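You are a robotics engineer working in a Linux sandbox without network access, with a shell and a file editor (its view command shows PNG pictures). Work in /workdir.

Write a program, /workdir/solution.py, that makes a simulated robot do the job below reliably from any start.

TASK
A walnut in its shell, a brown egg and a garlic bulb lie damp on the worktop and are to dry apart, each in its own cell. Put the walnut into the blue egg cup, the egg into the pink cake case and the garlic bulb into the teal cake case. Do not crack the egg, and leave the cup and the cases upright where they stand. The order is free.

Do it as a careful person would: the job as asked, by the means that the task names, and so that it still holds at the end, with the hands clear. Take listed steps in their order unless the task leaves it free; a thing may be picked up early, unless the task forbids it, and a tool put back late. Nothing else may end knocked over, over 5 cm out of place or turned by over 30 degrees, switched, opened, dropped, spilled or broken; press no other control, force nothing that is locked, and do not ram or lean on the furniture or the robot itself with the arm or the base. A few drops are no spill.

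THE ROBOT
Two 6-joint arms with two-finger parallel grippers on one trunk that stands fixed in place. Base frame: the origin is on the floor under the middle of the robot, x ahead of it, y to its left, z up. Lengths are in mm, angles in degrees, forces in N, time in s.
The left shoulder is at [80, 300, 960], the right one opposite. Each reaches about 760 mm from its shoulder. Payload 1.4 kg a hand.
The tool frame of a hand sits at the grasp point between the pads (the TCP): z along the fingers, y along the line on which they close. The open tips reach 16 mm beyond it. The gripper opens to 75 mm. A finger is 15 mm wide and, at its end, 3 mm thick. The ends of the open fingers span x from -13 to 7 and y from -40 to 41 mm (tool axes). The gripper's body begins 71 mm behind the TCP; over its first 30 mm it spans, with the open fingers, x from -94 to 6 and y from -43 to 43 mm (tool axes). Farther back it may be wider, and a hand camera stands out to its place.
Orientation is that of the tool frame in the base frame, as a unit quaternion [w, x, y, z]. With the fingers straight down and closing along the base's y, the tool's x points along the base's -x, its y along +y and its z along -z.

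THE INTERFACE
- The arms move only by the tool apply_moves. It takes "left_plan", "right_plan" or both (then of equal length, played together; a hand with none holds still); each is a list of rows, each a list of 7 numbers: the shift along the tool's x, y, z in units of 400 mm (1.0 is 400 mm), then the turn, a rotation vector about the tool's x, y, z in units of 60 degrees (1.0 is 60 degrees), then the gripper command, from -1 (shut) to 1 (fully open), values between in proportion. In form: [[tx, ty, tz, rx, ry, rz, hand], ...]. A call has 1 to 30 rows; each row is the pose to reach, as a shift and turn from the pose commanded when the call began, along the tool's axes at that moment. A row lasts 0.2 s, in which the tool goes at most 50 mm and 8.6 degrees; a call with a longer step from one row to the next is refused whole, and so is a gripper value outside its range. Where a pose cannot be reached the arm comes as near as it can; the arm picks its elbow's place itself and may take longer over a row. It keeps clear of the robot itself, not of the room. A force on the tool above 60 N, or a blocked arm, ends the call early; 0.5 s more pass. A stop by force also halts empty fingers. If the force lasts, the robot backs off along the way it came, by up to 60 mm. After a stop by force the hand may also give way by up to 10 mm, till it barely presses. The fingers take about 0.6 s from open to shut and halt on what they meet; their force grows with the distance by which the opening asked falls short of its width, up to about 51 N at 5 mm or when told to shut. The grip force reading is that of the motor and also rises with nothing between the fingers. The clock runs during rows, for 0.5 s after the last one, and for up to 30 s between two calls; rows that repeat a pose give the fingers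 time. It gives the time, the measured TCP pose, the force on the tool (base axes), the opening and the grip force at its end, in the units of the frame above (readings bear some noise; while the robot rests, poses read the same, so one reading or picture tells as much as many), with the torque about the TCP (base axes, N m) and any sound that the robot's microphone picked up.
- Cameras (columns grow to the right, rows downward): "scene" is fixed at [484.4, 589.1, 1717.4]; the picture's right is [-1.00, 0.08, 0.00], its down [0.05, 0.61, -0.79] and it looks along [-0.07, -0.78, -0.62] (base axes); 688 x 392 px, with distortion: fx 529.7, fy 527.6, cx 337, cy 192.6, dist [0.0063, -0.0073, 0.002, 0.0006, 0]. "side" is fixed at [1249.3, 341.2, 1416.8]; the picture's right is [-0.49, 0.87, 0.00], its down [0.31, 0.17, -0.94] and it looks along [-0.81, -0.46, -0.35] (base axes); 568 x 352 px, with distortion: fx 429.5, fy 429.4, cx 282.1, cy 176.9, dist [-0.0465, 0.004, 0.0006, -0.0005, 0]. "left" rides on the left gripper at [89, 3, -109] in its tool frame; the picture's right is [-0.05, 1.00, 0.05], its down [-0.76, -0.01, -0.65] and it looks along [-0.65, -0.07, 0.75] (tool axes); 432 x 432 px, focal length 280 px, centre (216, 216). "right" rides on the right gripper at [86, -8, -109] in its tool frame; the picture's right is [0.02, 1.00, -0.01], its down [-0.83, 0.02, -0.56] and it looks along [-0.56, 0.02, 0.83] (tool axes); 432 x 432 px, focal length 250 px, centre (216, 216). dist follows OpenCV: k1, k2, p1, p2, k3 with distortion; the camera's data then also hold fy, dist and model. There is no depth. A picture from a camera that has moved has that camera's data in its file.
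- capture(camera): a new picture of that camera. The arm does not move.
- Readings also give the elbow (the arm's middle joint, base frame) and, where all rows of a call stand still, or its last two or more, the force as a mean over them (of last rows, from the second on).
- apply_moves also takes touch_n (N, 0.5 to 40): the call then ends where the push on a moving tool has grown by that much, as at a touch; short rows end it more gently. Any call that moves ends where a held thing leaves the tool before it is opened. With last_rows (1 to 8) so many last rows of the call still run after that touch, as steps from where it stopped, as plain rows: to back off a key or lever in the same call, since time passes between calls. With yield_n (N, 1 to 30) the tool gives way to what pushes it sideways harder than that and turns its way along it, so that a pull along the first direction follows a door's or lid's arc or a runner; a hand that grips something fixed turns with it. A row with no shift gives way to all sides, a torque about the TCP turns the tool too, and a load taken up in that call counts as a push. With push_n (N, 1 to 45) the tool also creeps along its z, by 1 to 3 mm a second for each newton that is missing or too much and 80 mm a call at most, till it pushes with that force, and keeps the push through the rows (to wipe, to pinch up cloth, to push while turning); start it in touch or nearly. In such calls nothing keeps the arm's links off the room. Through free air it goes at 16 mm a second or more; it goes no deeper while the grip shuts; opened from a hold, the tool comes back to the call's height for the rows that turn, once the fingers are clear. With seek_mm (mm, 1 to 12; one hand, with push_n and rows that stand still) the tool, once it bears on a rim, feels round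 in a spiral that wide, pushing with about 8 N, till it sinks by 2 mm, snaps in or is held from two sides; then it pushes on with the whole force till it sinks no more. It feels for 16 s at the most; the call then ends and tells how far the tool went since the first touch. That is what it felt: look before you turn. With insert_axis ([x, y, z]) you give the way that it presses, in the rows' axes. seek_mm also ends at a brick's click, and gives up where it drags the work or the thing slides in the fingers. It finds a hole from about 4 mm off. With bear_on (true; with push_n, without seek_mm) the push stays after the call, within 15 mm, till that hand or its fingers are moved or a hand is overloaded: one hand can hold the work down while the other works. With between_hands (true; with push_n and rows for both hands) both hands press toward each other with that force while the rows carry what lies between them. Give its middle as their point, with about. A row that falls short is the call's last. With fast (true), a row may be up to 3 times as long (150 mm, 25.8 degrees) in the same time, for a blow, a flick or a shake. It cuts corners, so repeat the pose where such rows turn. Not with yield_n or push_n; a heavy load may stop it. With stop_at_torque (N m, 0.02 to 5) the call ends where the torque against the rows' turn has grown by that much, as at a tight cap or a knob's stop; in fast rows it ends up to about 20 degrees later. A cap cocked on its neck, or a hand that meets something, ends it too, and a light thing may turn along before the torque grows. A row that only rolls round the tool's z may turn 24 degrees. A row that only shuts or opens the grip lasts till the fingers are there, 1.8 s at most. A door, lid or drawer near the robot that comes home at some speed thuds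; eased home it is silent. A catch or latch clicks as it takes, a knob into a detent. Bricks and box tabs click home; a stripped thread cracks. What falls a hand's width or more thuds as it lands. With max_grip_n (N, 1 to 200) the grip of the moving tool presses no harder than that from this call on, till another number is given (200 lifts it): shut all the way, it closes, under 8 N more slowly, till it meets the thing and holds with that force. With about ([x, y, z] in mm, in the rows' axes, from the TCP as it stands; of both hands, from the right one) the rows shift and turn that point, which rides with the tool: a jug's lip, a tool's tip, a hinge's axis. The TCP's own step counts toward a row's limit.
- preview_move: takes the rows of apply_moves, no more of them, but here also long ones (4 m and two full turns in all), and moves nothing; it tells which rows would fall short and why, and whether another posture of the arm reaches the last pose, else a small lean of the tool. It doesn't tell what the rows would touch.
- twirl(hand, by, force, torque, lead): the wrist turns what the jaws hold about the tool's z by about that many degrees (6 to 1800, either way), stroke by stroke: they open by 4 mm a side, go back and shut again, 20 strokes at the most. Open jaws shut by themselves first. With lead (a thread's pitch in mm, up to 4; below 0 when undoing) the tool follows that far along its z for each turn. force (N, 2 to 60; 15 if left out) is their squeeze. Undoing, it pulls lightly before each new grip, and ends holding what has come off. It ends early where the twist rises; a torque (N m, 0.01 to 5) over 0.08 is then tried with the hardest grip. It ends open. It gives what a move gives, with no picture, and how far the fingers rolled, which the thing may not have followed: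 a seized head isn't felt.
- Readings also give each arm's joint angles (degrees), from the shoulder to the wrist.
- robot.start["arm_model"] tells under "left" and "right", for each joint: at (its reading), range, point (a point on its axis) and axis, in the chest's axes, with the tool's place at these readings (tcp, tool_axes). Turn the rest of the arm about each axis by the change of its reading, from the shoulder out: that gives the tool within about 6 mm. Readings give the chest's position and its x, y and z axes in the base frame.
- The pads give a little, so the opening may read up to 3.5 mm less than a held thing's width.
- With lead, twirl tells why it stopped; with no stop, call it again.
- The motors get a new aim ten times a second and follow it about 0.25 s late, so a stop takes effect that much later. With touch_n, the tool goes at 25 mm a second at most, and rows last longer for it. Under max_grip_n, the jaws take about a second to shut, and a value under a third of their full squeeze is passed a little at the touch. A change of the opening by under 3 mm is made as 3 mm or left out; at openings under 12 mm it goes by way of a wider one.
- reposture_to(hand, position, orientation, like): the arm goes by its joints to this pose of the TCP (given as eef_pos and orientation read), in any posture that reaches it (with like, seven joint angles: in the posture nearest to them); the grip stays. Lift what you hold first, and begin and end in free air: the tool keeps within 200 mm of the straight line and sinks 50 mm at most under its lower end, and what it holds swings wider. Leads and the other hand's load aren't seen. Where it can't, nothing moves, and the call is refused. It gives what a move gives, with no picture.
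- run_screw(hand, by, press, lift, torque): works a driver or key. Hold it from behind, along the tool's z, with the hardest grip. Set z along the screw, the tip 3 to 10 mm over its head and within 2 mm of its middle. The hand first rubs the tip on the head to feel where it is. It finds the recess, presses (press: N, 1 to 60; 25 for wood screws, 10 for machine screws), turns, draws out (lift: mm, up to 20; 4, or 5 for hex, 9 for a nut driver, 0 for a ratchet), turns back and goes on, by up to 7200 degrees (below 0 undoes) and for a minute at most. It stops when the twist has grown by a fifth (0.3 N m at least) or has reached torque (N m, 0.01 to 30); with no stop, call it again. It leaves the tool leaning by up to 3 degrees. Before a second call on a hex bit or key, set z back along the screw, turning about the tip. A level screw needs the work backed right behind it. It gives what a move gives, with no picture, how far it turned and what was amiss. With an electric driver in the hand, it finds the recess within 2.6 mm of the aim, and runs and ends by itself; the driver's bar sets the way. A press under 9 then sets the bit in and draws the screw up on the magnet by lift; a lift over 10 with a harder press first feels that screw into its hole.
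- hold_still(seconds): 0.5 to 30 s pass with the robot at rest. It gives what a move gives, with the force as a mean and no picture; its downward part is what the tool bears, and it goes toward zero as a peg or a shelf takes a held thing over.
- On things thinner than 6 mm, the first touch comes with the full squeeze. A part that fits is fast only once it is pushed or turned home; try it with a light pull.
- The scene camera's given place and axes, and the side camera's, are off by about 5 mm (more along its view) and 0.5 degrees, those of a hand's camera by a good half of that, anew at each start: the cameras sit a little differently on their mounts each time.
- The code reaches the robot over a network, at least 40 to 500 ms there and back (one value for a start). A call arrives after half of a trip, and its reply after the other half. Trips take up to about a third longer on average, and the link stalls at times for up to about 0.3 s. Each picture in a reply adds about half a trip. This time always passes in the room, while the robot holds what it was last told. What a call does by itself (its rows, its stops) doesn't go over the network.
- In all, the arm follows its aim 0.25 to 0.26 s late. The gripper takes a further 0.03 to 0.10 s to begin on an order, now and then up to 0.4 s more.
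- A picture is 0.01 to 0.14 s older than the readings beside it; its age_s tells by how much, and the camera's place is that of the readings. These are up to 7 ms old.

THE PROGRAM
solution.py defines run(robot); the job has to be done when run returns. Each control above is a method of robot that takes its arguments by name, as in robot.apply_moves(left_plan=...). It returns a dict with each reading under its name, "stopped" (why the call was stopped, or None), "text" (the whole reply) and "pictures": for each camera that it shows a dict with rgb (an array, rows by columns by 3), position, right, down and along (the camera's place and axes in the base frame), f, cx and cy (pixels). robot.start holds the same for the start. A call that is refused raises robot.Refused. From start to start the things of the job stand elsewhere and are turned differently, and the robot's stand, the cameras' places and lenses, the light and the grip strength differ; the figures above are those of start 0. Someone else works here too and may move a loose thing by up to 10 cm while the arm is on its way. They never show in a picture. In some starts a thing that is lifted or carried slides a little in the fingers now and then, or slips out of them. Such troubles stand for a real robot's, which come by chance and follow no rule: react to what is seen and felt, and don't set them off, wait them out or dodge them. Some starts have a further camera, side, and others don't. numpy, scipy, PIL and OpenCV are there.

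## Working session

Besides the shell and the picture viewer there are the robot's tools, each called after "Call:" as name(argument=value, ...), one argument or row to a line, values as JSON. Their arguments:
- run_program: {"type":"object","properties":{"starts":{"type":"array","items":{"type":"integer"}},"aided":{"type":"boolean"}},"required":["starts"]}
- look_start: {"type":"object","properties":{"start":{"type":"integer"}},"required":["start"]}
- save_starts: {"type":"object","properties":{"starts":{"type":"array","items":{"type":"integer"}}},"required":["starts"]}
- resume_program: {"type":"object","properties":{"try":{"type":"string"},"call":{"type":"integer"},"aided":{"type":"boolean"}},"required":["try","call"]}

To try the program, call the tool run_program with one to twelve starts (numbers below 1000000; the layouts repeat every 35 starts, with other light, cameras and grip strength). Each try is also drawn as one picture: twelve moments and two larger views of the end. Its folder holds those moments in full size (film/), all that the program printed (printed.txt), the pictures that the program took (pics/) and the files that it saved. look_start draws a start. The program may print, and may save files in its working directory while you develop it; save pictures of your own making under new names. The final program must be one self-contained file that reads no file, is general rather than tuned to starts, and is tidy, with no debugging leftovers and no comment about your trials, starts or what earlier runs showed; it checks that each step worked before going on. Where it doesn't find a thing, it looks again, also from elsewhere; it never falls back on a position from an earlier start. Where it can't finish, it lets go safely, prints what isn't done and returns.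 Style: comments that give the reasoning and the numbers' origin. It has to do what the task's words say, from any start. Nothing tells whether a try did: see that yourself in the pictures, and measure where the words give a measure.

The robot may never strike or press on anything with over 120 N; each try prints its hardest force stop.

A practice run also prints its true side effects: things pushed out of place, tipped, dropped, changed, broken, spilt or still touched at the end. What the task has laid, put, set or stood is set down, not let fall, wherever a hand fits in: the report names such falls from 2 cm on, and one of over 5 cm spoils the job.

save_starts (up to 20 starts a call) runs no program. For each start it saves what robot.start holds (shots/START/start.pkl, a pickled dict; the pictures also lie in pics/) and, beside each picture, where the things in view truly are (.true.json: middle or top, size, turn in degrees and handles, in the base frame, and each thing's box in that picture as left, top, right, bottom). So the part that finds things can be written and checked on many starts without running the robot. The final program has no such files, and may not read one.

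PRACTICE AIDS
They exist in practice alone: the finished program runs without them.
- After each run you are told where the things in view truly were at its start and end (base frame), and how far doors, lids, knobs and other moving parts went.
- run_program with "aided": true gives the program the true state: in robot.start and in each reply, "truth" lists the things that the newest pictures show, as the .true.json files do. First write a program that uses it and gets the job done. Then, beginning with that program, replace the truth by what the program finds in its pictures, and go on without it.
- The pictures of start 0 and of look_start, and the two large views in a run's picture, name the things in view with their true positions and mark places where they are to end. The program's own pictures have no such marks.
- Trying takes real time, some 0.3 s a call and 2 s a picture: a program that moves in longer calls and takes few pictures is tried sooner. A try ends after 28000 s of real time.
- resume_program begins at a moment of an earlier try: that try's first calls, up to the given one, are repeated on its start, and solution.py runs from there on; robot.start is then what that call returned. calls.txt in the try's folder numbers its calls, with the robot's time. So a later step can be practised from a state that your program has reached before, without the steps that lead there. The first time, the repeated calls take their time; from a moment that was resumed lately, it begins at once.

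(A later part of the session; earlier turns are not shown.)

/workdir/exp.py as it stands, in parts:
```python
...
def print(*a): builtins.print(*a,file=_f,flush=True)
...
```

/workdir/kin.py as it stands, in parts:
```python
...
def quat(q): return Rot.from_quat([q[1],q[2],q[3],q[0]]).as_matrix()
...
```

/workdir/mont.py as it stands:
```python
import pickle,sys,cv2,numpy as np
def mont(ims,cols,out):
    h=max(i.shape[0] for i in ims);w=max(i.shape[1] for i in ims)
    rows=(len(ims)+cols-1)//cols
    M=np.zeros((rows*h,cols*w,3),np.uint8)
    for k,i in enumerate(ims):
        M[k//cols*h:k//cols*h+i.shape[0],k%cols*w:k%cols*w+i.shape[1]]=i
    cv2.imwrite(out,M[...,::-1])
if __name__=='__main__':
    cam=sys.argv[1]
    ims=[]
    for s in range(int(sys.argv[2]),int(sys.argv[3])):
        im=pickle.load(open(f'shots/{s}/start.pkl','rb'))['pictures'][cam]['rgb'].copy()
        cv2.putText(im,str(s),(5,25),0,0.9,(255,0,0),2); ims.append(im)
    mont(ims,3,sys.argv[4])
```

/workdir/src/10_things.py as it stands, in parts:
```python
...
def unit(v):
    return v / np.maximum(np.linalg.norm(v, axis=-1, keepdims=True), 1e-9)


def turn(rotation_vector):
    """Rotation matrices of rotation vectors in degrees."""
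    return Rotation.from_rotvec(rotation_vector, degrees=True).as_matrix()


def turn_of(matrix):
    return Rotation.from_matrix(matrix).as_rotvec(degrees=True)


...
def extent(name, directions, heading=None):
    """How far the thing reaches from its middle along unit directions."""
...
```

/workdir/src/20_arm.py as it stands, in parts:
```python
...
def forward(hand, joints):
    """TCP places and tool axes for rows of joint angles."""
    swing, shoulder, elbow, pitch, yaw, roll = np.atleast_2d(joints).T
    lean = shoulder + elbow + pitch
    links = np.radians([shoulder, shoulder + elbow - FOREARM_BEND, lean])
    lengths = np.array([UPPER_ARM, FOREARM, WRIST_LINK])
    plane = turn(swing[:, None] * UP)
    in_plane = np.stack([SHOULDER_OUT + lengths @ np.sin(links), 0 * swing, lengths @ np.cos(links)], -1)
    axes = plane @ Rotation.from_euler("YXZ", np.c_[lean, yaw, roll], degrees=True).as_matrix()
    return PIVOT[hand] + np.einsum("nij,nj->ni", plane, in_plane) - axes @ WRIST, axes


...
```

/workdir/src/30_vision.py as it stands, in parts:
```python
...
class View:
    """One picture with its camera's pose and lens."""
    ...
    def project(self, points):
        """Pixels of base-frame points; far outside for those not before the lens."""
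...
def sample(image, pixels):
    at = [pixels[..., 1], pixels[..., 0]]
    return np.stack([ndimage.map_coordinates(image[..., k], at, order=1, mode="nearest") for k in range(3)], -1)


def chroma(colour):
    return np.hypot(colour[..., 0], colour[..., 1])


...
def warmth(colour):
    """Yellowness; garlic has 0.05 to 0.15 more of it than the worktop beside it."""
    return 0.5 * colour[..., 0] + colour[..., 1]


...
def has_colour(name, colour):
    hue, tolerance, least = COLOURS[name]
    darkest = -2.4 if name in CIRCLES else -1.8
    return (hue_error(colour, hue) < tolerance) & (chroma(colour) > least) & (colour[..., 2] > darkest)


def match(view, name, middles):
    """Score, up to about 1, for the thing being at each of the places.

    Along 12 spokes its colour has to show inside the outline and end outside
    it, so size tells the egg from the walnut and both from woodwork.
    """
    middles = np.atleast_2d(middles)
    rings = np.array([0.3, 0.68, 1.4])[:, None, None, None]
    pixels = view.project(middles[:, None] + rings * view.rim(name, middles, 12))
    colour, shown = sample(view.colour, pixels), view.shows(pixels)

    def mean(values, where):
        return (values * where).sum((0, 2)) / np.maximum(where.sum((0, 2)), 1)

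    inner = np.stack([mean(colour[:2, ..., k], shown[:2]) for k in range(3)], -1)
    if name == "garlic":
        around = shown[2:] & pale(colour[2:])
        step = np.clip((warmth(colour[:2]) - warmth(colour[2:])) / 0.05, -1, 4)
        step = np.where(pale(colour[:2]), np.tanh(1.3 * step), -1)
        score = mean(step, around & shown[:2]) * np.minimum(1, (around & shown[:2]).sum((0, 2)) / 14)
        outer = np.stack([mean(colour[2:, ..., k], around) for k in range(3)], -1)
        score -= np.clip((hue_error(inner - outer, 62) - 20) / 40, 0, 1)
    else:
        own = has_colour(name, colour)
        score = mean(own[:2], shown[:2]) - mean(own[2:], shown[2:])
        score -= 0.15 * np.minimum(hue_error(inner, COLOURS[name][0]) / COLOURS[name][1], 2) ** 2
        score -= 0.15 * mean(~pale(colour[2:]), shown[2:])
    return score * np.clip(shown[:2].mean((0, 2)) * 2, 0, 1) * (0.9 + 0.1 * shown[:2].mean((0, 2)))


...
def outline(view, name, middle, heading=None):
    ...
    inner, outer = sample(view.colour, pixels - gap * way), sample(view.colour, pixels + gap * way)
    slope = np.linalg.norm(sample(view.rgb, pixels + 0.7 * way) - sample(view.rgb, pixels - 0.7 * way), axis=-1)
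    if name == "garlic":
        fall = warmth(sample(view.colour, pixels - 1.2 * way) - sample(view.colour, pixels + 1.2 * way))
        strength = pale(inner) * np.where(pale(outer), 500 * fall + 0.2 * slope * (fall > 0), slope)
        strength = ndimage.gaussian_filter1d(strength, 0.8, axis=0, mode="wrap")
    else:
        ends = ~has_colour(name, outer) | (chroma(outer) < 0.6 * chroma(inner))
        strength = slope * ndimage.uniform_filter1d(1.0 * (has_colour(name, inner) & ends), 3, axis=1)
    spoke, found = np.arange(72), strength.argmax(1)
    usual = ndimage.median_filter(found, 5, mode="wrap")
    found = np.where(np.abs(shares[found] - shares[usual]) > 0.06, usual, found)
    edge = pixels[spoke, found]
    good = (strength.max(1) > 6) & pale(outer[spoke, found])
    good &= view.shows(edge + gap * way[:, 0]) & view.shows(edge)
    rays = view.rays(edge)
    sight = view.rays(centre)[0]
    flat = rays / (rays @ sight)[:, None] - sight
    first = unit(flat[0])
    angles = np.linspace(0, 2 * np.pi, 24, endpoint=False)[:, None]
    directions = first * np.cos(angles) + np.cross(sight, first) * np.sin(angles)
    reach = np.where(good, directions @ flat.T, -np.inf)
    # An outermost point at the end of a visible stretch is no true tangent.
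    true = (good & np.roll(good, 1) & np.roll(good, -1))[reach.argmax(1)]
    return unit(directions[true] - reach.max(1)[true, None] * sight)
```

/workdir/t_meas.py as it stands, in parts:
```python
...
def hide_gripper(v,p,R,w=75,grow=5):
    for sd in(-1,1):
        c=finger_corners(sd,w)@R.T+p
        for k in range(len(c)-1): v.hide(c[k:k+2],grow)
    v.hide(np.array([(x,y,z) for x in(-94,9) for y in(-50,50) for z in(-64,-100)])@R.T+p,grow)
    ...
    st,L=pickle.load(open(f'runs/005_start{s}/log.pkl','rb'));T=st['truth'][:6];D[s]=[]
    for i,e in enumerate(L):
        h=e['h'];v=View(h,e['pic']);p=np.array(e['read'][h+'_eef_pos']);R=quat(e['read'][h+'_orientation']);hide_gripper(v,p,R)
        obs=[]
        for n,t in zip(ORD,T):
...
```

View /workdir/v/a.png

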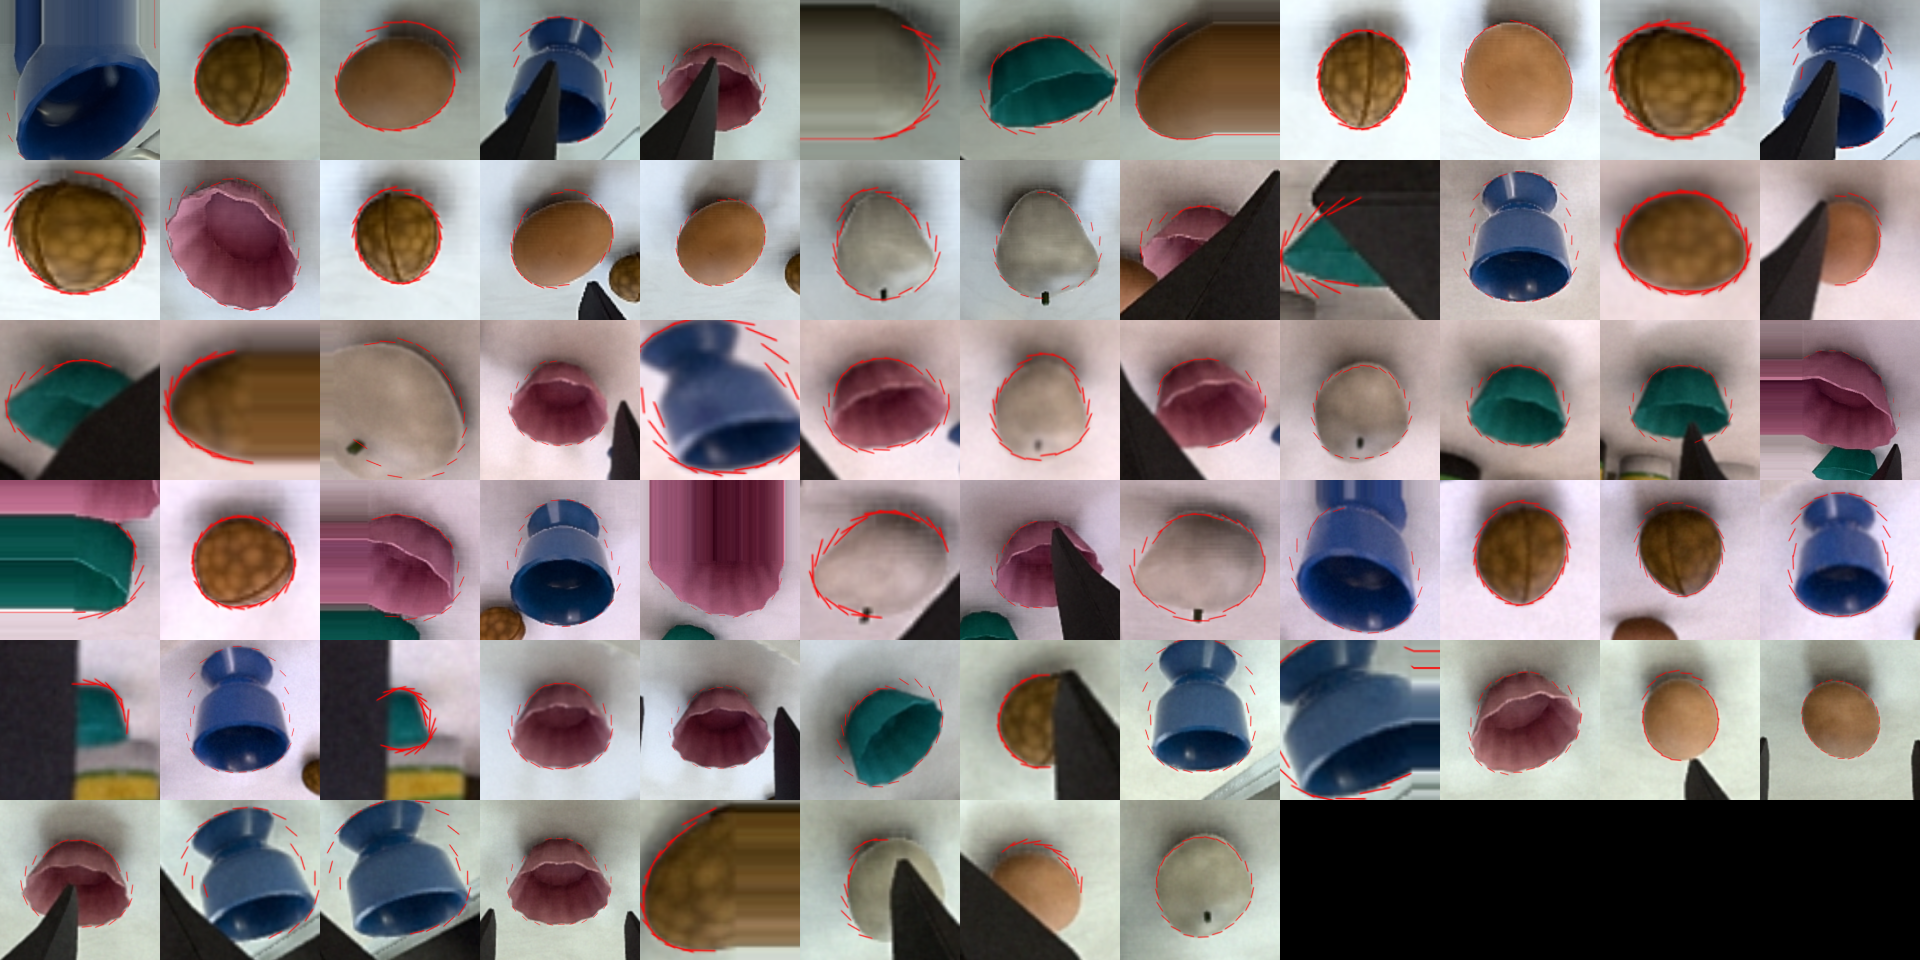

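```bash
cd /workdir; python3 - <<'E'
s=open('src/30_vision.py').read()
s=s.replace("""        strength = slope * ndimage.uniform_filter1d(1.0 * (has_colour(name, inner) & ends), 3, axis=1)
""","""        strength = slope + 200 * (chroma(before) - chroma(after))
        strength *= ndimage.uniform_filter1d(1.0 * (has_colour(name, inner) & ends), 3, axis=1)
""")
s=s.replace("""    if name == "garlic":
        fall = warmth(sample(view.colour, pixels - 1.2 * way) - sample(view.colour, pixels + 1.2 * way))
""","""    before, after = sample(view.colour, pixels - 1.2 * way), sample(view.colour, pixels + 1.2 * way)
    if name == "garlic":
        fall = warmth(before - after)
""")
s=s.replace("""[reach.argmax(1)]
""","""[reach.argmax(1)]
    true &= good[(directions @ unit(flat).T).argmax(1)] & (reach.max(1) >= (directions @ flat.T).max(1) - 0.003)
""")
open('src/30_vision.py','w').write(s)
E
python3 t_meas.py >/dev/null; cat > t_err.py <<'E'
import glob,pickle,sys
exec(''.join(open(f).read() for f in sorted(glob.glob('src/[123]*.py'))))
from scipy.optimize import least_squares
np.set_printoptions(precision=1,suppress=True,linewidth=200)
D=pickle.load(open('meas.pkl','rb'))
NOM={'walnut':33.2+28+27.9,'blue cup':46+46+46.5,'egg':54.2+41.5+40.3,'pink case':63.7*2+30.1,'teal case':63.7*2+30.1,'garlic':121.5}
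for s in map(int,sys.argv[1:]):
    print(s)
    for d in D[s]:
        obs=[o for o in d['obs'] if len(o[4])>=14 and o[0]!='garlic']
        if len(obs)<2: continue
        def f(x):
            dR=turn(x[3:]);C=d['p']+x[:3]+dR@(d['C']-d['p']);r=[]
            for n,j,c,yaw,N,sz in obs:
                W=N@(dR@d['A']).T;r.append(W@(c-C)+sum(sz)/NOM[n]*extent(n,W,yaw))
            return np.r_[np.concatenate(r),x/50]
        r=least_squares(f,np.zeros(6),loss='cauchy',f_scale=.7)
        Z=turn(-d['q'][0]*UP)
        print(d['h'][0],len(obs),d['q'].round(),Z@r.x[:3],Z@r.x[3:],round(np.median(abs(r.fun)),2))
E
python3 t_err.py 0 35 8
```

```text
0
r 3 [20. 38. 44. 66. -0. -0.] [-2.9 -2.5  0.4] [ 2.3  0.6 -0.9] 0.34
r 2 [28. 44. 42. 58.  6.  8.] [-3.5 -2.9  0.8] [ 1.2  1.8 -0.1] 0.13
r 2 [13. 44. 41. 58. -6. -9.] [-5.4  0.3 -1.1] [ 1.3 -1.6 -0.4] 0.22
r 3 [32. 23. 60. 79. -1. -0.] [-1.5 -3.   2.3] [ 2.3  0.8 -1.4] 0.54
r 3 [ 24.  33.  52.  78.  -3. -10.] [-1.6  1.5 -0.6] [ 1.4  0.1 -1.9] 0.27
r 4 [ 8. 29. 53. 75. -0. -0.] [-0.7 -0.9  5.6] [ 2.2  1.7 -1.5] 0.47
r 2 [16. 37. 47. 71.  4.  9.] [-6.2  3.4 -1.4] [ 0.8 -1.6 -2.3] 0.21
r 4 [ 1. 37. 48. 70. -4. -9.] [-1.9 -0.9  3.1] [ 2.3  0.2 -0.9] 0.5
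r 2 [ 8. 44. 41. 68. -0. -0.] [-5.8 -0.1 -3.7] [ 1.  -5.3 -0.5] 0.18
r 2 [-1. 16. 71. 81. -0. -0.] [-7.6  4.   4.9] [ 1.1 -1.3 -1.9] 0.21
r 3 [ 7. 27. 63. 81.  1.  9.] [ 0.1  1.9 12.6] [ 2.4  2.8 -2.7] 0.31
r 2 [-10.  27.  63.  81.  -1.  -9.] [-1.6 -1.6  9.9] [ 1.6  1.  -0.4] 0.34
35
r 2 [20. 37. 44. 66. -0. -0.] [ 0.7 -2.9 -4.8] [ 2.1  1.7 -2. ] 0.2
r 2 [13. 45. 41. 58. -6. -9.] [ 1.7 -3.1 -7.1] [ 2.8  1.8 -0.4] 0.19
r 3 [32. 24. 60. 79. -0. -0.] [-3.8 -3.8 -5.9] [ 1.8  0.5 -1.8] 0.63
r 2 [24. 33. 52. 78. -3. -9.] [ 1.5 -2.5 -2.4] [ 1.6  3.1 -1.2] 0.19
r 2 [32. 39. 48. 74. -0. -0.] [-4.2 -5.1 -4.2] [ 1.8  1.  -1.7] 0.29
r 2 [32. 44. 45. 72. -0. -0.] [-4.5 -5.5 -5.2] [ 2.   0.  -1.9] 0.31
r 4 [ 8. 29. 52. 76.  0. -0.] [-1.2 -3.8 -4.1] [ 1.8  0.7 -1.3] 0.54
r 3 [ 1. 37. 47. 71. -4. -9.] [-3.3  1.4 -8.6] [ 2.  -1.6 -2.1] 0.41
r 2 [ 8. 44. 41. 68. -0. -0.] [ -2.7  -2.9 -11.1] [ 1.9 -4.9 -0.9] 0.16
r 2 [-1. 16. 71. 81.  0. -0.] [-7.9  2.5 -4.8] [-0.4 -1.2 -0.8] 0.19
8
l 2 [-23.  22.  64.  79.   0.  -0.] [ -2.6   3.1 -22.8] [ 2.  -6.1  0.8] 0.31
l 2 [-31.  32.  56.  77.  -2.  -9.] [ -0.9  10.5 -12.1] [-0.  -3.  -1.2] 0.25
l 2 [-23.  42.  45.  78.  -0.  -0.] [-13.5 -15.3  -4.8] [ 5.2 -5.   7.2] 0.24
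l 3 [-32.  31.  49.  79.  -0.  -0.] [-1.   2.3 -8.6] [ 1.7 -1.1  1.7] 0.29
l 4 [-24.  39.  43.  75.   4.   9.] [-2.  -1.2 -4.1] [ 1.4 -0.9  2. ] 0.34
l 3 [-40.  40.  43.  75.  -4.  -9.] [-3.1  6.3 -9.8] [ 1.  -1.9  0. ] 0.3
l 4 [-32.  43.  44.  66.  -0.  -1.] [ 0.   1.2 -7.1] [ 1.5 -1.9  1.3] 0.25
l 3 [-32.  48.  40.  65.  -0.  -0.] [ 1.5  1.  -6.1] [ 1.2 -0.9  1.3] 0.32
r 2 [16. 15. 72. 80.  0.  0.] [-16.6  -1.2  -2.1] [-0.6  3.2 -1.4] 0.23
r 3 [25. 27. 62. 79.  1.  9.] [-12.7  -7.4 -11.2] [-0.7  0.5  0.1] 0.28
r 2 [ 8. 27. 62. 80. -2. -9.] [ -7.7 -11.9   8. ] [-0.   6.6  0.4] 0.17
r 2 [16. 36. 54. 79. -0. -0.] [-10.4  -6.6   0.3] [-0.   5.6 -0.8] 0.24
r 2 [16. 41. 51. 77. -0. -0.] [-12.   -7.7  -1.8] [ 0.1  5.7 -0.8] 0.18
r 2 [27. 21. 65. 81. -0.  0.] [-0.2 -3.7  3. ] [ 1.   8.  -3.1] 0.23
r 2 [35. 32. 56. 80.  2.  9.] [-7.9 -3.9 -5. ] [-1.5  5.2 -2.1] 0.23
r 2 [19. 32. 56. 79. -2. -9.] [-14.2  -5.4  -7.7] [-0.7  0.1 -0. ] 0.27
r 3 [26. 38. 51. 75. -0. -0.] [-12.7 -10.7  -8.6] [-0.4  1.7  0.3] 0.33
r 3 [26. 45. 40. 79. -0. -0.] [-16.3 -10.8  -7.8] [-0.2  2.7 -0.3] 0.34
r 2 [ 2. 10. 78. 81.  0. -0.] [-16.5  -6.8  11.3] [-0.1  5.6 -1.1] 0.27
r 2 [11. 21. 71. 79.  1.  9.] [-13.   -6.8  10. ] [ 0.   6.2 -1. ] 0.23
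r 2 [-7. 22. 70. 79. -1. -9.] [-21.8   3.9  -6.6] [ 0.2 -1.6 -2.2] 0.32
```

```bash
cd /workdir; cat > t_glob.py <<'E'
import glob,pickle,sys
exec(''.join(open(f).read() for f in sorted(glob.glob('src/[123]*.py'))))
import scipy.sparse as sp, scipy.sparse.linalg as sl
np.set_printoptions(precision=2,suppress=True,linewidth=200)
D=pickle.load(open('meas.pkl','rb'))
NOM={'walnut':33.2+28+27.9,'blue cup':46+46+46.5,'egg':54.2+41.5+40.3,'pink case':63.7*2+30.1,'teal case':63.7*2+30.1,'garlic':121.5}
K=['walnut','egg','garlic','blue cup','pink case','teal case']
pics=[];things={};arms={};rows=[]
for s in D:
    for d in D[s]:
        a=arms.setdefault((s,d['h']),len(arms));d['a']=a;pics.append(d)
        for n,j,c,yaw,N,sz in d['obs']:
            if len(N)<10: continue
            t=things.setdefault((s,n,j),len(things))
            for nn in N: rows.append((len(pics)-1,t,K.index(n),c[0],c[1],d['zt'],yaw,sum(sz)/NOM[n],*nn))
rows=np.array(rows);I,T,KK=rows[:,:3].T.astype(int)
P=np.array([d['p'] for d in pics]);R=np.array([d['R'] for d in pics]);C=np.array([d['C'] for d in pics]);A=np.array([d['A'] for d in pics]);AI=np.array([d['a'] for d in pics]);Q=np.array([d['q'] for d in pics])
Cl=np.einsum('nji,nj->ni',R,C-P);Al=np.einsum('nji,njk->nik',R,A);PV=np.array([PIVOT[d['h']]-PIVOT['left'] for d in pics])
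def lever(Q):
    a=np.radians([Q[:,1],Q[:,1]+Q[:,2]-13.76,Q[:,1]+Q[:,2]+Q[:,3]]);s=np.sin(a)
    t3=1.3*s[2];t2=t3+5*s[1];t1=t2+8*s[0];return np.c_[0*t1,t1/10,t2/10,t3/2,0*t1,0*t1]
LV=lever(Q)
def poses(x):
    q=Q+x['arm'][AI,:6]+x['pic']+LV*np.r_[0,x['sag'][0],0,0]
    p,r=forward('left',q);p=p+PV
    return p,r
def res(x):
    p,r=poses(x);c=p+np.einsum('nij,nj->ni',r,Cl+x['arm'][AI,6:9]);a=r@turn(x['arm'][AI,9:12])@Al
    W=np.einsum('nij,nj->ni',a[I],rows[:,8:]);X=rows[:,3:6]+x['th'][T,:3];sc=rows[:,7]*(1+x['th'][T,3]/100)
    y=np.radians(rows[:,6]);u=W[:,0]*np.cos(y)+W[:,1]*np.sin(y);v=W[:,1]*np.cos(y)-W[:,0]*np.sin(y);z=W[:,2];hh=np.hypot(u,v);S=x['sh'][0]
    e=np.zeros(len(W))
    for k in range(3):
        s=S[5*k:5*k+5];e=np.where(KK==k,np.sqrt((s[0]*u)**2+(s[1]*v)**2+(s[2]*z)**2)+s[3]*z+s[4]*u*(1-u*u),e)
    e=np.where(KK==3,np.max([S[15]*hh+S[16]*z,S[17]*hh+24*z,S[18]*hh+S[19]*z],0),e)
    e=np.where(KK>3,np.max([S[20]*hh+S[21]*z,S[22]*hh+S[23]*z],0),e)
    return ((W*(X-c[I])).sum(1)+sc*e)/(np.where(KK==2,4,1)*np.hypot(.3,np.linalg.norm(X-c[I],axis=1)*.0015))
x0=dict(arm=np.zeros((len(arms),12)),pic=np.zeros((len(pics),6)),th=np.zeros((len(things),4)),sag=np.zeros((1,3)),sh=np.array([[16.6,14,14,14,0,27.1,20.8,20.2,20.2,0,19.5,19.5,19.5,19.5,0,18,0,21,23,46,22,0,32,30]]))
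sg=dict(arm=np.r_[[2]*6,[3]*3,[.35]*3],pic=np.ones(6)*float(sys.argv[1]),th=np.array([.35,.35,.35,.7]),sag=np.ones(3)*3,sh=np.ones(24)*1.)
idx=dict(arm=AI[I],pic=I,th=T,sag=0*I,sh=0*I)
x={k:v.copy() for k,v in x0.items()}
for it in range(25):
    r=res(x);w=.6/np.sqrt(1+(r/(1.5 if it>4 else 10))**2);Js=[]
    for k in x:
        n,m=x[k].shape;cols=[]
        for j in range(m):
            y=dict(x);y[k]=x[k].copy();y[k][:,j]+=1e-4;cols.append((res(y)-r)/1e-4*w*sg[k][j])
        Js.append(sp.csr_matrix((np.array(cols).T.ravel(),(np.repeat(np.arange(len(r)),m),(idx[k][:,None]*m+np.arange(m)).ravel())),shape=(len(r),n*m)))
    J=sp.hstack(Js).tocsr();pr=np.concatenate([((x[k]-x0[k])/sg[k]).ravel() for k in x])
    H=(J.T@J).toarray()+np.eye(len(pr));d=-np.linalg.solve(H,J.T@(r*w)+pr);o=0
    for k in x: x[k]+=d[o:o+x[k].size].reshape(x[k].shape)*sg[k];o+=x[k].size
print('neg log evid',.36*2.25*np.log(1+(r/1.5)**2).sum()/2+pr@pr/2+np.linalg.slogdet(H)[1]/2)
print('med',[round(np.median(abs(r[KK==k])),2) for k in range(6)],'pic',x['pic'].std(0),'sag',x['sag'])
if len(sys.argv)>2:
  print(x['sh'])
  p,rr=poses(x)
  for k,a in arms.items():
    m=AI==a;Z=turn(-Q[m,:1]*UP);e=np.c_[np.einsum('nij,nj->ni',Z,(p-P)[m]),np.einsum('nij,nj->ni',Z,turn_of(rr[m]@R[m].transpose(0,2,1)))]
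    print(k,x['arm'][a],'tcp err',e.mean(0).round(1),e.std(0).round(1))
  pickle.dump((x,pics,r,rows),open('glob.pkl','wb'))
E
for s in 0.02 0.05 0.2; do python3 t_glob.py $s; done;  python3 t_glob.py 0.1 v
```

```text
neg log evid 2950.358891669295
med [np.float64(0.91), np.float64(0.8), np.float64(0.78), np.float64(0.63), np.float64(0.72), np.float64(1.0)] pic [0.02 0.01 0.01 0.01 0.01 0.  ] sag [[0.63 0.56 0.42]]
neg log evid 2616.0339836315193
med [np.float64(0.74), np.float64(0.57), np.float64(0.63), np.float64(0.49), np.float64(0.52), np.float64(0.69)] pic [0.08 0.03 0.03 0.03 0.04 0.01] sag [[ 0.47 -0.19  0.92]]
neg log evid 2406.5167886136405
med [np.float64(0.67), np.float64(0.46), np.float64(0.44), np.float64(0.39), np.float64(0.42), np.float64(0.53)] pic [0.19 0.08 0.07 0.1  0.11 0.07] sag [[ 0.37 -2.14  1.4 ]]
neg log evid 2401.663180890576
med [np.float64(0.68), np.float64(0.49), np.float64(0.51), np.float64(0.43), np.float64(0.45), np.float64(0.6)] pic [0.13 0.05 0.05 0.05 0.07 0.03] sag [[ 0.31 -1.18  1.31]]
[[17.04 14.27 14.28 13.21 -0.28 26.96 20.85 19.14 20.26 -1.86 21.17 21.59 20.94 19.46 -1.19 18.65  1.14 20.92 22.06 46.53 21.59  0.63 31.7  28.54]]
(0, 'right') [-0.65  0.38 -1.21  1.83 -1.85  1.23 -0.57 -2.67  0.99 -0.19 -0.36  0.12] tcp err [-3.3  0.8  1.6  2.2  1.1 -1. ] [0.7 1.1 1.6 0.1 0.2 0.4]
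(35, 'right') [-0.78 -0.02 -0.2   1.35 -1.9   1.08  0.07 -3.97  6.27 -0.03 -0.3   0.15] tcp err [-4.5 -0.3  0.1  2.1  1.2 -0.9] [0.5 1.3 1.5 0.1 0.2 0.4]
(8, 'left') [-0.2   0.29  0.15  1.03 -1.15 -1.7  -3.83  1.85  3.16  0.   -0.22 -0.12] tcp err [-3.8  0.4 -3.2  0.5  1.4  1.8] [0.4 0.9 1.1 0.2 0.1 0.1]
(8, 'right') [-0.61  3.31 -3.06  6.01 -0.63 -0.56 -4.8  -4.1  -5.79 -0.04 -0.1   0.11] tcp err [-12.3  -3.1 -11.5   0.5   6.2   0.1] [1.6 1.6 8.1 0.2 0.3 0.2]
(17, 'left') [ 1.58  3.35 -4.16  6.17  3.92 -2.81 -5.26  2.23  1.51 -0.1  -0.19 -0.17] tcp err [-10.6   0.4 -13.2  -4.7   5.5   2.2] [1.6 3.3 7.4 0.2 0.3 1.2]
(23, 'left') [-0.05 -0.26  0.71  0.14 -0.1   1.43  2.34 -2.12 -1.42 -0.03 -0.32  0.11] tcp err [-2.3  0.9 -1.8  0.8  0.7 -1.2] [0.3 0.5 0.8 0.2 0.2 0.1]
(23, 'right') [-0.66  3.22 -3.81  6.34 -0.3   3.59 -0.84  0.23  2.73  0.44  0.33  0.11] tcp err [ -9.5  -3.  -14.4   1.9   5.9  -3.5] [ 2.5  2.4 11.2  1.1  0.5  0.8]
(32, 'right') [-0.22 -0.8   1.03 -1.03 -0.59  2.77  4.25 -0.49 -0.25 -0.1  -0.06  0.09] tcp err [ 1.7  2.1  2.   1.4 -0.9 -2.7] [0.6 0.7 0.8 0.4 0.2 0.3]
```

```bash
cd /workdir; cat > src/35_mount.py <<'E'
# Edges of a finger as the hand camera sees them: lines (x, distance from the
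# pad, z) along the outer ridge, across the tip and along the pad's far side.
FINGER_EDGES = np.array([((8, 19.5, -46), (7, 8.5, -21)), ((7, 6.0, -12), (6, 3.5, 8)),
                         ((5, 2.2, 15.5), (5, 0.8, 15.5)), ((-8, 0, 12), (-36, 0, -28))])


def mount_error(view, place, axes, opening):
    """Where the hand camera truly sits (shift in tool axes), from the fingers' edges.

    None if too few edges stand out against the background.
    """
    rows, shifts = [], []
    for side in (-1, 1):
        lines = (FINGER_EDGES + [0, opening / 2, 0]) * [1, side, 1] @ axes.T + place
        points = np.concatenate([np.linspace(*line, 5) for line in lines])
        pixels = view.project(points)
        along = np.repeat(unit(view.project(lines[:, 1]) - view.project(lines[:, 0])), 5, axis=0)
        outward = side * along[:, ::-1] * [-1, 1]

        def brightening(at, span):
            return (sample(view.rgb, at + span * outward) - sample(view.rgb, at - span * outward)).mean(-1)

        # A mount error of 10 mm moves a finger by some 18 pixels.
        grid = np.mgrid[-18:19, -18:19].reshape(2, -1).T
        whole = grid[np.tanh(brightening(pixels + grid[:, None], 1.5) / 80).sum(1).argmax()]
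        steps = np.arange(-4, 4.01, 0.2)
        profile = brightening(pixels + whole + steps[:, None, None] * outward, 0.7)
        peak = np.maximum(profile - 0.6 * profile.max(0), 0) + 1e-9
        clear = profile.max(0) > 15
        motion = np.stack([view.project(points - axis) - pixels for axis in axes.T], -1)
        rows.append(np.einsum("ni,nij->nj", outward, motion)[clear])
        shifts.append((outward @ whole + steps @ peak / peak.sum(0))[clear])
        if clear.sum() < 16:
            return None
    rows, shifts = np.concatenate(rows), np.concatenate(shifts)
    weights = np.ones(len(shifts))
    for _ in range(8):
        error = np.linalg.solve(rows.T * weights @ rows + np.eye(3) / 25, rows.T * weights @ shifts)
        weights = 1 / (1 + (rows @ error - shifts) ** 2)
    DBG.append((rows, shifts))
    return error if weights.mean() > 0.6 else None


E
cat > t_mount.py <<'E'
import glob,pickle,sys
DBG=[]
exec(''.join(open(f).read() for f in sorted(glob.glob('src/[123]*.py'))))
from kin import quat
np.set_printoptions(precision=2,suppress=True,linewidth=200)
for s in (0,35,8,17,23,32):
    st,L=pickle.load(open(f'runs/005_start{s}/log.pkl','rb'))
    for h in HANDS:
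        E=[mount_error(View(h,e['pic']),np.array(e['read'][h+'_eef_pos']),quat(e['read'][h+'_orientation']),75) for e in L if e['h']==h]
        G=np.array([e for e in E if e is not None])
        if len(E): print(s,h,len(G),len(E),np.median(G,0) if len(G) else 0,G.std(0) if len(G) else 0)
DBG.clear();E=[]
for s in range(40):
    d=pickle.load(open(f'shots/{s}/start.pkl','rb'))
    for h in HANDS: E.append(mount_error(View(h,d['pictures'][h]),np.array(d[h+'_eef_pos']),quat(d[h+'_orientation']),75))
G=np.array([e for e in E if e is not None]);print(len(G),G.mean(0),G.std(0))
S=np.array([s for r,s in DBG if len(s)==40]);print(len(S));print(S.mean(0).reshape(2,-1))
print(np.median([s-r@np.linalg.lstsq(r,s)[0] for r,s in DBG if len(s)==40],0).reshape(2,-1))
E
python3 t_mount.py
```

```text
0 right 26 30 [-0.8  -0.47 -3.14] [0.28 0.34 0.31]
35 right 24 30 [ 1.37 -2.76  3.59] [0.23 0.54 0.41]
8 left 10 10 [-2.53  0.84  2.62] [0.29 0.39 0.26]
8 right 15 20 [ 0.09 -0.65  0.26] [0.3  0.44 0.25]
17 left 24 30 [0.1  1.65 3.01] [0.27 0.49 0.21]
23 left 9 10 [ 3.81 -0.91 -1.74] [0.32 0.34 0.31]
23 right 18 19 [-1.87  1.68  5.48] [0.49 0.46 0.4 ]
32 right 23 30 [ 1.08  2.31 -0.52] [0.43 0.54 0.31]
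60 [-0.12  0.13  0.62] [2.4  1.6  2.73]
26
[[-0.88 -0.42  0.3   0.96  1.55  0.89  0.68  0.52  0.37  0.23 -0.94 -0.91 -1.02 -1.19 -1.35 -0.85 -0.26 -0.36 -0.82 -1.3 ]
 [-2.32 -1.53 -0.77 -0.14  0.48 -0.33 -0.43 -0.46 -0.52 -0.44 -0.91 -0.95 -1.08 -1.27 -1.47 -0.25  0.55  0.64  0.51  0.43]]
[[-0.82 -0.36  0.37  1.02  1.58  0.34  0.15  0.01 -0.12 -0.24 -0.14 -0.04 -0.11 -0.29 -0.49  0.1   0.64  0.64  0.23 -0.27]
 [-1.16 -0.42  0.28  0.85  1.39  0.31  0.17  0.15  0.03  0.03 -0.05 -0.09 -0.3  -0.49 -0.68 -0.4   0.35  0.5   0.3   0.23]]
```

```bash
cd /workdir; sed -i 's/((8, 19.5, -46), (7, 8.5, -21))/((8, 19.0, -46), (7, 9.2, -21))/; s/((5, 2.2, 15.5), (5, 0.8, 15.5))/((4.5, 2.2, 15.5), (4.5, 0.8, 15.5))/' src/35_mount.py
python3 - <<'E'
s=open('t_meas.py').read()
s=s.replace("import glob,","DBG=[]\nimport glob,")
s=s.replace("""    for i,e in enumerate(L):
""","""    ME={}
    for h in HANDS:
        E=[mount_error(View(h,e['pic']),np.array(e['read'][h+'_eef_pos']),quat(e['read'][h+'_orientation']),75) for e in L if e['h']==h]
        if E: ME[h]=np.median([e for e in E if e is not None],0)
    for i,e in enumerate(L):
""").replace(";hide_gripper(v,p,R)\n",";v.origin+=R@ME[h];hide_gripper(v,p,R,grow=2)\n")
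open('t_meas.py','w').write(s)
s=open('t_glob.py').read()
s=s.replace("""p=p+PV
""","""p=p+PV
    B=turn(x['arm'][AI,12:15]);pv=x['piv'][0]
    p=p+np.einsum('nij,nj->ni',r,pv-B@pv+x['arm'][AI,15:18]);r=r@B
""").replace("(len(arms),12)),","(len(arms),18)),piv=np.array([[-44,0,-100.]]),").replace("np.r_[[2]*6,[3]*3,[.35]*3],","np.r_[eval(sys.argv[2])],piv=np.array([40,1,80]),").replace("sag=0*I","sag=0*I,piv=0*I").replace("len(sys.argv)>2","len(sys.argv)>3").replace("[round(np.median(abs(r[KK==k])),2) for k in range(6)]","np.array([np.median(abs(r[KK==k])) for k in range(6)]),x['piv']").replace("sag=np.ones(3)*3","sag=np.ones(3)*.5")
open('t_glob.py','w').write(s)
E
python3 t_meas.py > /dev/null
python3 t_glob.py .1 '[2]*6+[.8]*3+[.3]*3+[.01]*6'; python3 t_glob.py .1 '[.3]*6+[.8]*3+[.3]*3+[3]*3+[.01]*3'; python3 t_glob.py .1 '[.05]*6+[.8]*3+[.3]*3+[3]*3+[2]*3'; python3 t_glob.py .1 '[.3]*6+[.8]*3+[.3]*3+[3]*3+[2]*3' v
```

```text
neg log evid 2516.374033238866
med [0.68 0.5  0.51 0.42 0.44 0.59] [[-44.06   0.   -99.9 ]] pic [0.14 0.05 0.05 0.05 0.07 0.03] sag [[ 0.18 -0.3   0.88]]
neg log evid 2718.6453962591686
med [0.7  0.51 0.53 0.45 0.46 0.63] [[-132.02    0.17   24.16]] pic [0.14 0.06 0.07 0.07 0.08 0.03] sag [[0.6  0.55 1.38]]
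neg log evid 3088.9025974423134
med [0.71 0.54 0.59 0.48 0.51 0.65] [[ 21.37  -0.1  -71.87]] pic [0.15 0.08 0.09 0.08 0.1  0.04] sag [[0.25 2.44 1.45]]
neg log evid 2694.7730253912405
med [0.69 0.5  0.54 0.43 0.46 0.64] [[-89.61   0.09  12.41]] pic [0.14 0.06 0.07 0.07 0.08 0.03] sag [[0.57 0.72 1.37]]
[[17.03 14.29 14.28 12.46 -0.37 26.98 20.86 19.13 19.49 -1.98 21.15 21.41 21.1  18.82 -1.04 18.68  0.23 20.84 22.04 45.59 21.54 -0.16 31.65 27.85]]
(0, 'right') [-0.39 -0.63 -0.19  0.33 -0.41  0.03 -0.24 -0.12  0.25  0.03  0.03  0.08 -1.58 -0.23  1.49 -1.46 -0.76  1.55] tcp err [-1.4 -0.9 -2.6  2.4  0.6 -0.9] [0.3 1.2 1.1 0.1 0.3 0.5]
(35, 'right') [-0.44 -0.75 -0.11  0.43 -0.48  0.03 -0.25 -0.16  0.3   0.04  0.05  0.09 -1.41 -0.11  1.38 -1.54 -1.01  1.91] tcp err [-1.9 -1.5 -2.3  2.3  0.8 -0.9] [0.4 1.3 1.1 0.1 0.3 0.4]
(8, 'left') [ 0.08 -0.24  0.02  0.24 -0.2  -0.05 -0.2   0.28  0.01 -0.09 -0.06 -0.14 -0.84 -0.01 -1.31 -1.23  1.8   0.02] tcp err [-2.   0.8 -4.4  0.5  1.2  1.7] [0.3 0.9 0.9 0.1 0.1 0.1]
(8, 'right') [-0.52  1.08  0.62  1.36 -0.07  0.02 -0.1  -0.24 -1.05  0.05 -0.47  0.1  -0.72  2.01 -0.42 -0.84 -1.6  -6.55] tcp err [-10.   -6.1  -8.2   0.6   6.3   0.1] [2.6 1.8 6.5 0.2 0.4 0.3]
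(17, 'left') [ 1.18  0.87  0.09  1.48  1.12 -0.02 -0.42 -0.13 -0.46  0.07 -0.3   0.    2.52  1.36 -3.36 -2.7  -0.52 -2.81] tcp err [ -7.5   2.2 -12.3  -4.7   5.2   2.4] [1.9 3.1 5.5 0.3 0.5 1.1]
(23, 'left') [-0.06 -0.53 -0.17 -0.02  0.04  0.04 -0.24 -0.24  0.03  0.07 -0.06  0.11 -0.26 -0.34  1.39 -1.45 -1.51  0.18] tcp err [-0.6 -0.  -2.5  0.9  0.4 -1.2] [0.4 0.5 0.5 0.2 0.2 0.1]
(23, 'right') [-0.68  0.86  0.79  1.33 -0.2   0.08  0.22 -0.45 -0.58  0.12 -0.16  0.22  0.22  1.77  2.89  1.4  -2.74 -3.68] tcp err [-11.5  -4.  -17.1   1.8   6.   -2.5] [ 1.   2.1 10.1  1.4  0.4  1.2]
(32, 'right') [-0.21 -0.86 -0.36 -0.4  -0.08  0.07  0.16 -0.37  0.18  0.11  0.12  0.18 -0.72 -0.38  2.62  1.12 -2.23  1.15] tcp err [-0.2  0.4  0.2  1.5 -0.8 -2.5] [0.3 0.7 0.4 0.4 0.2 0.3]
```

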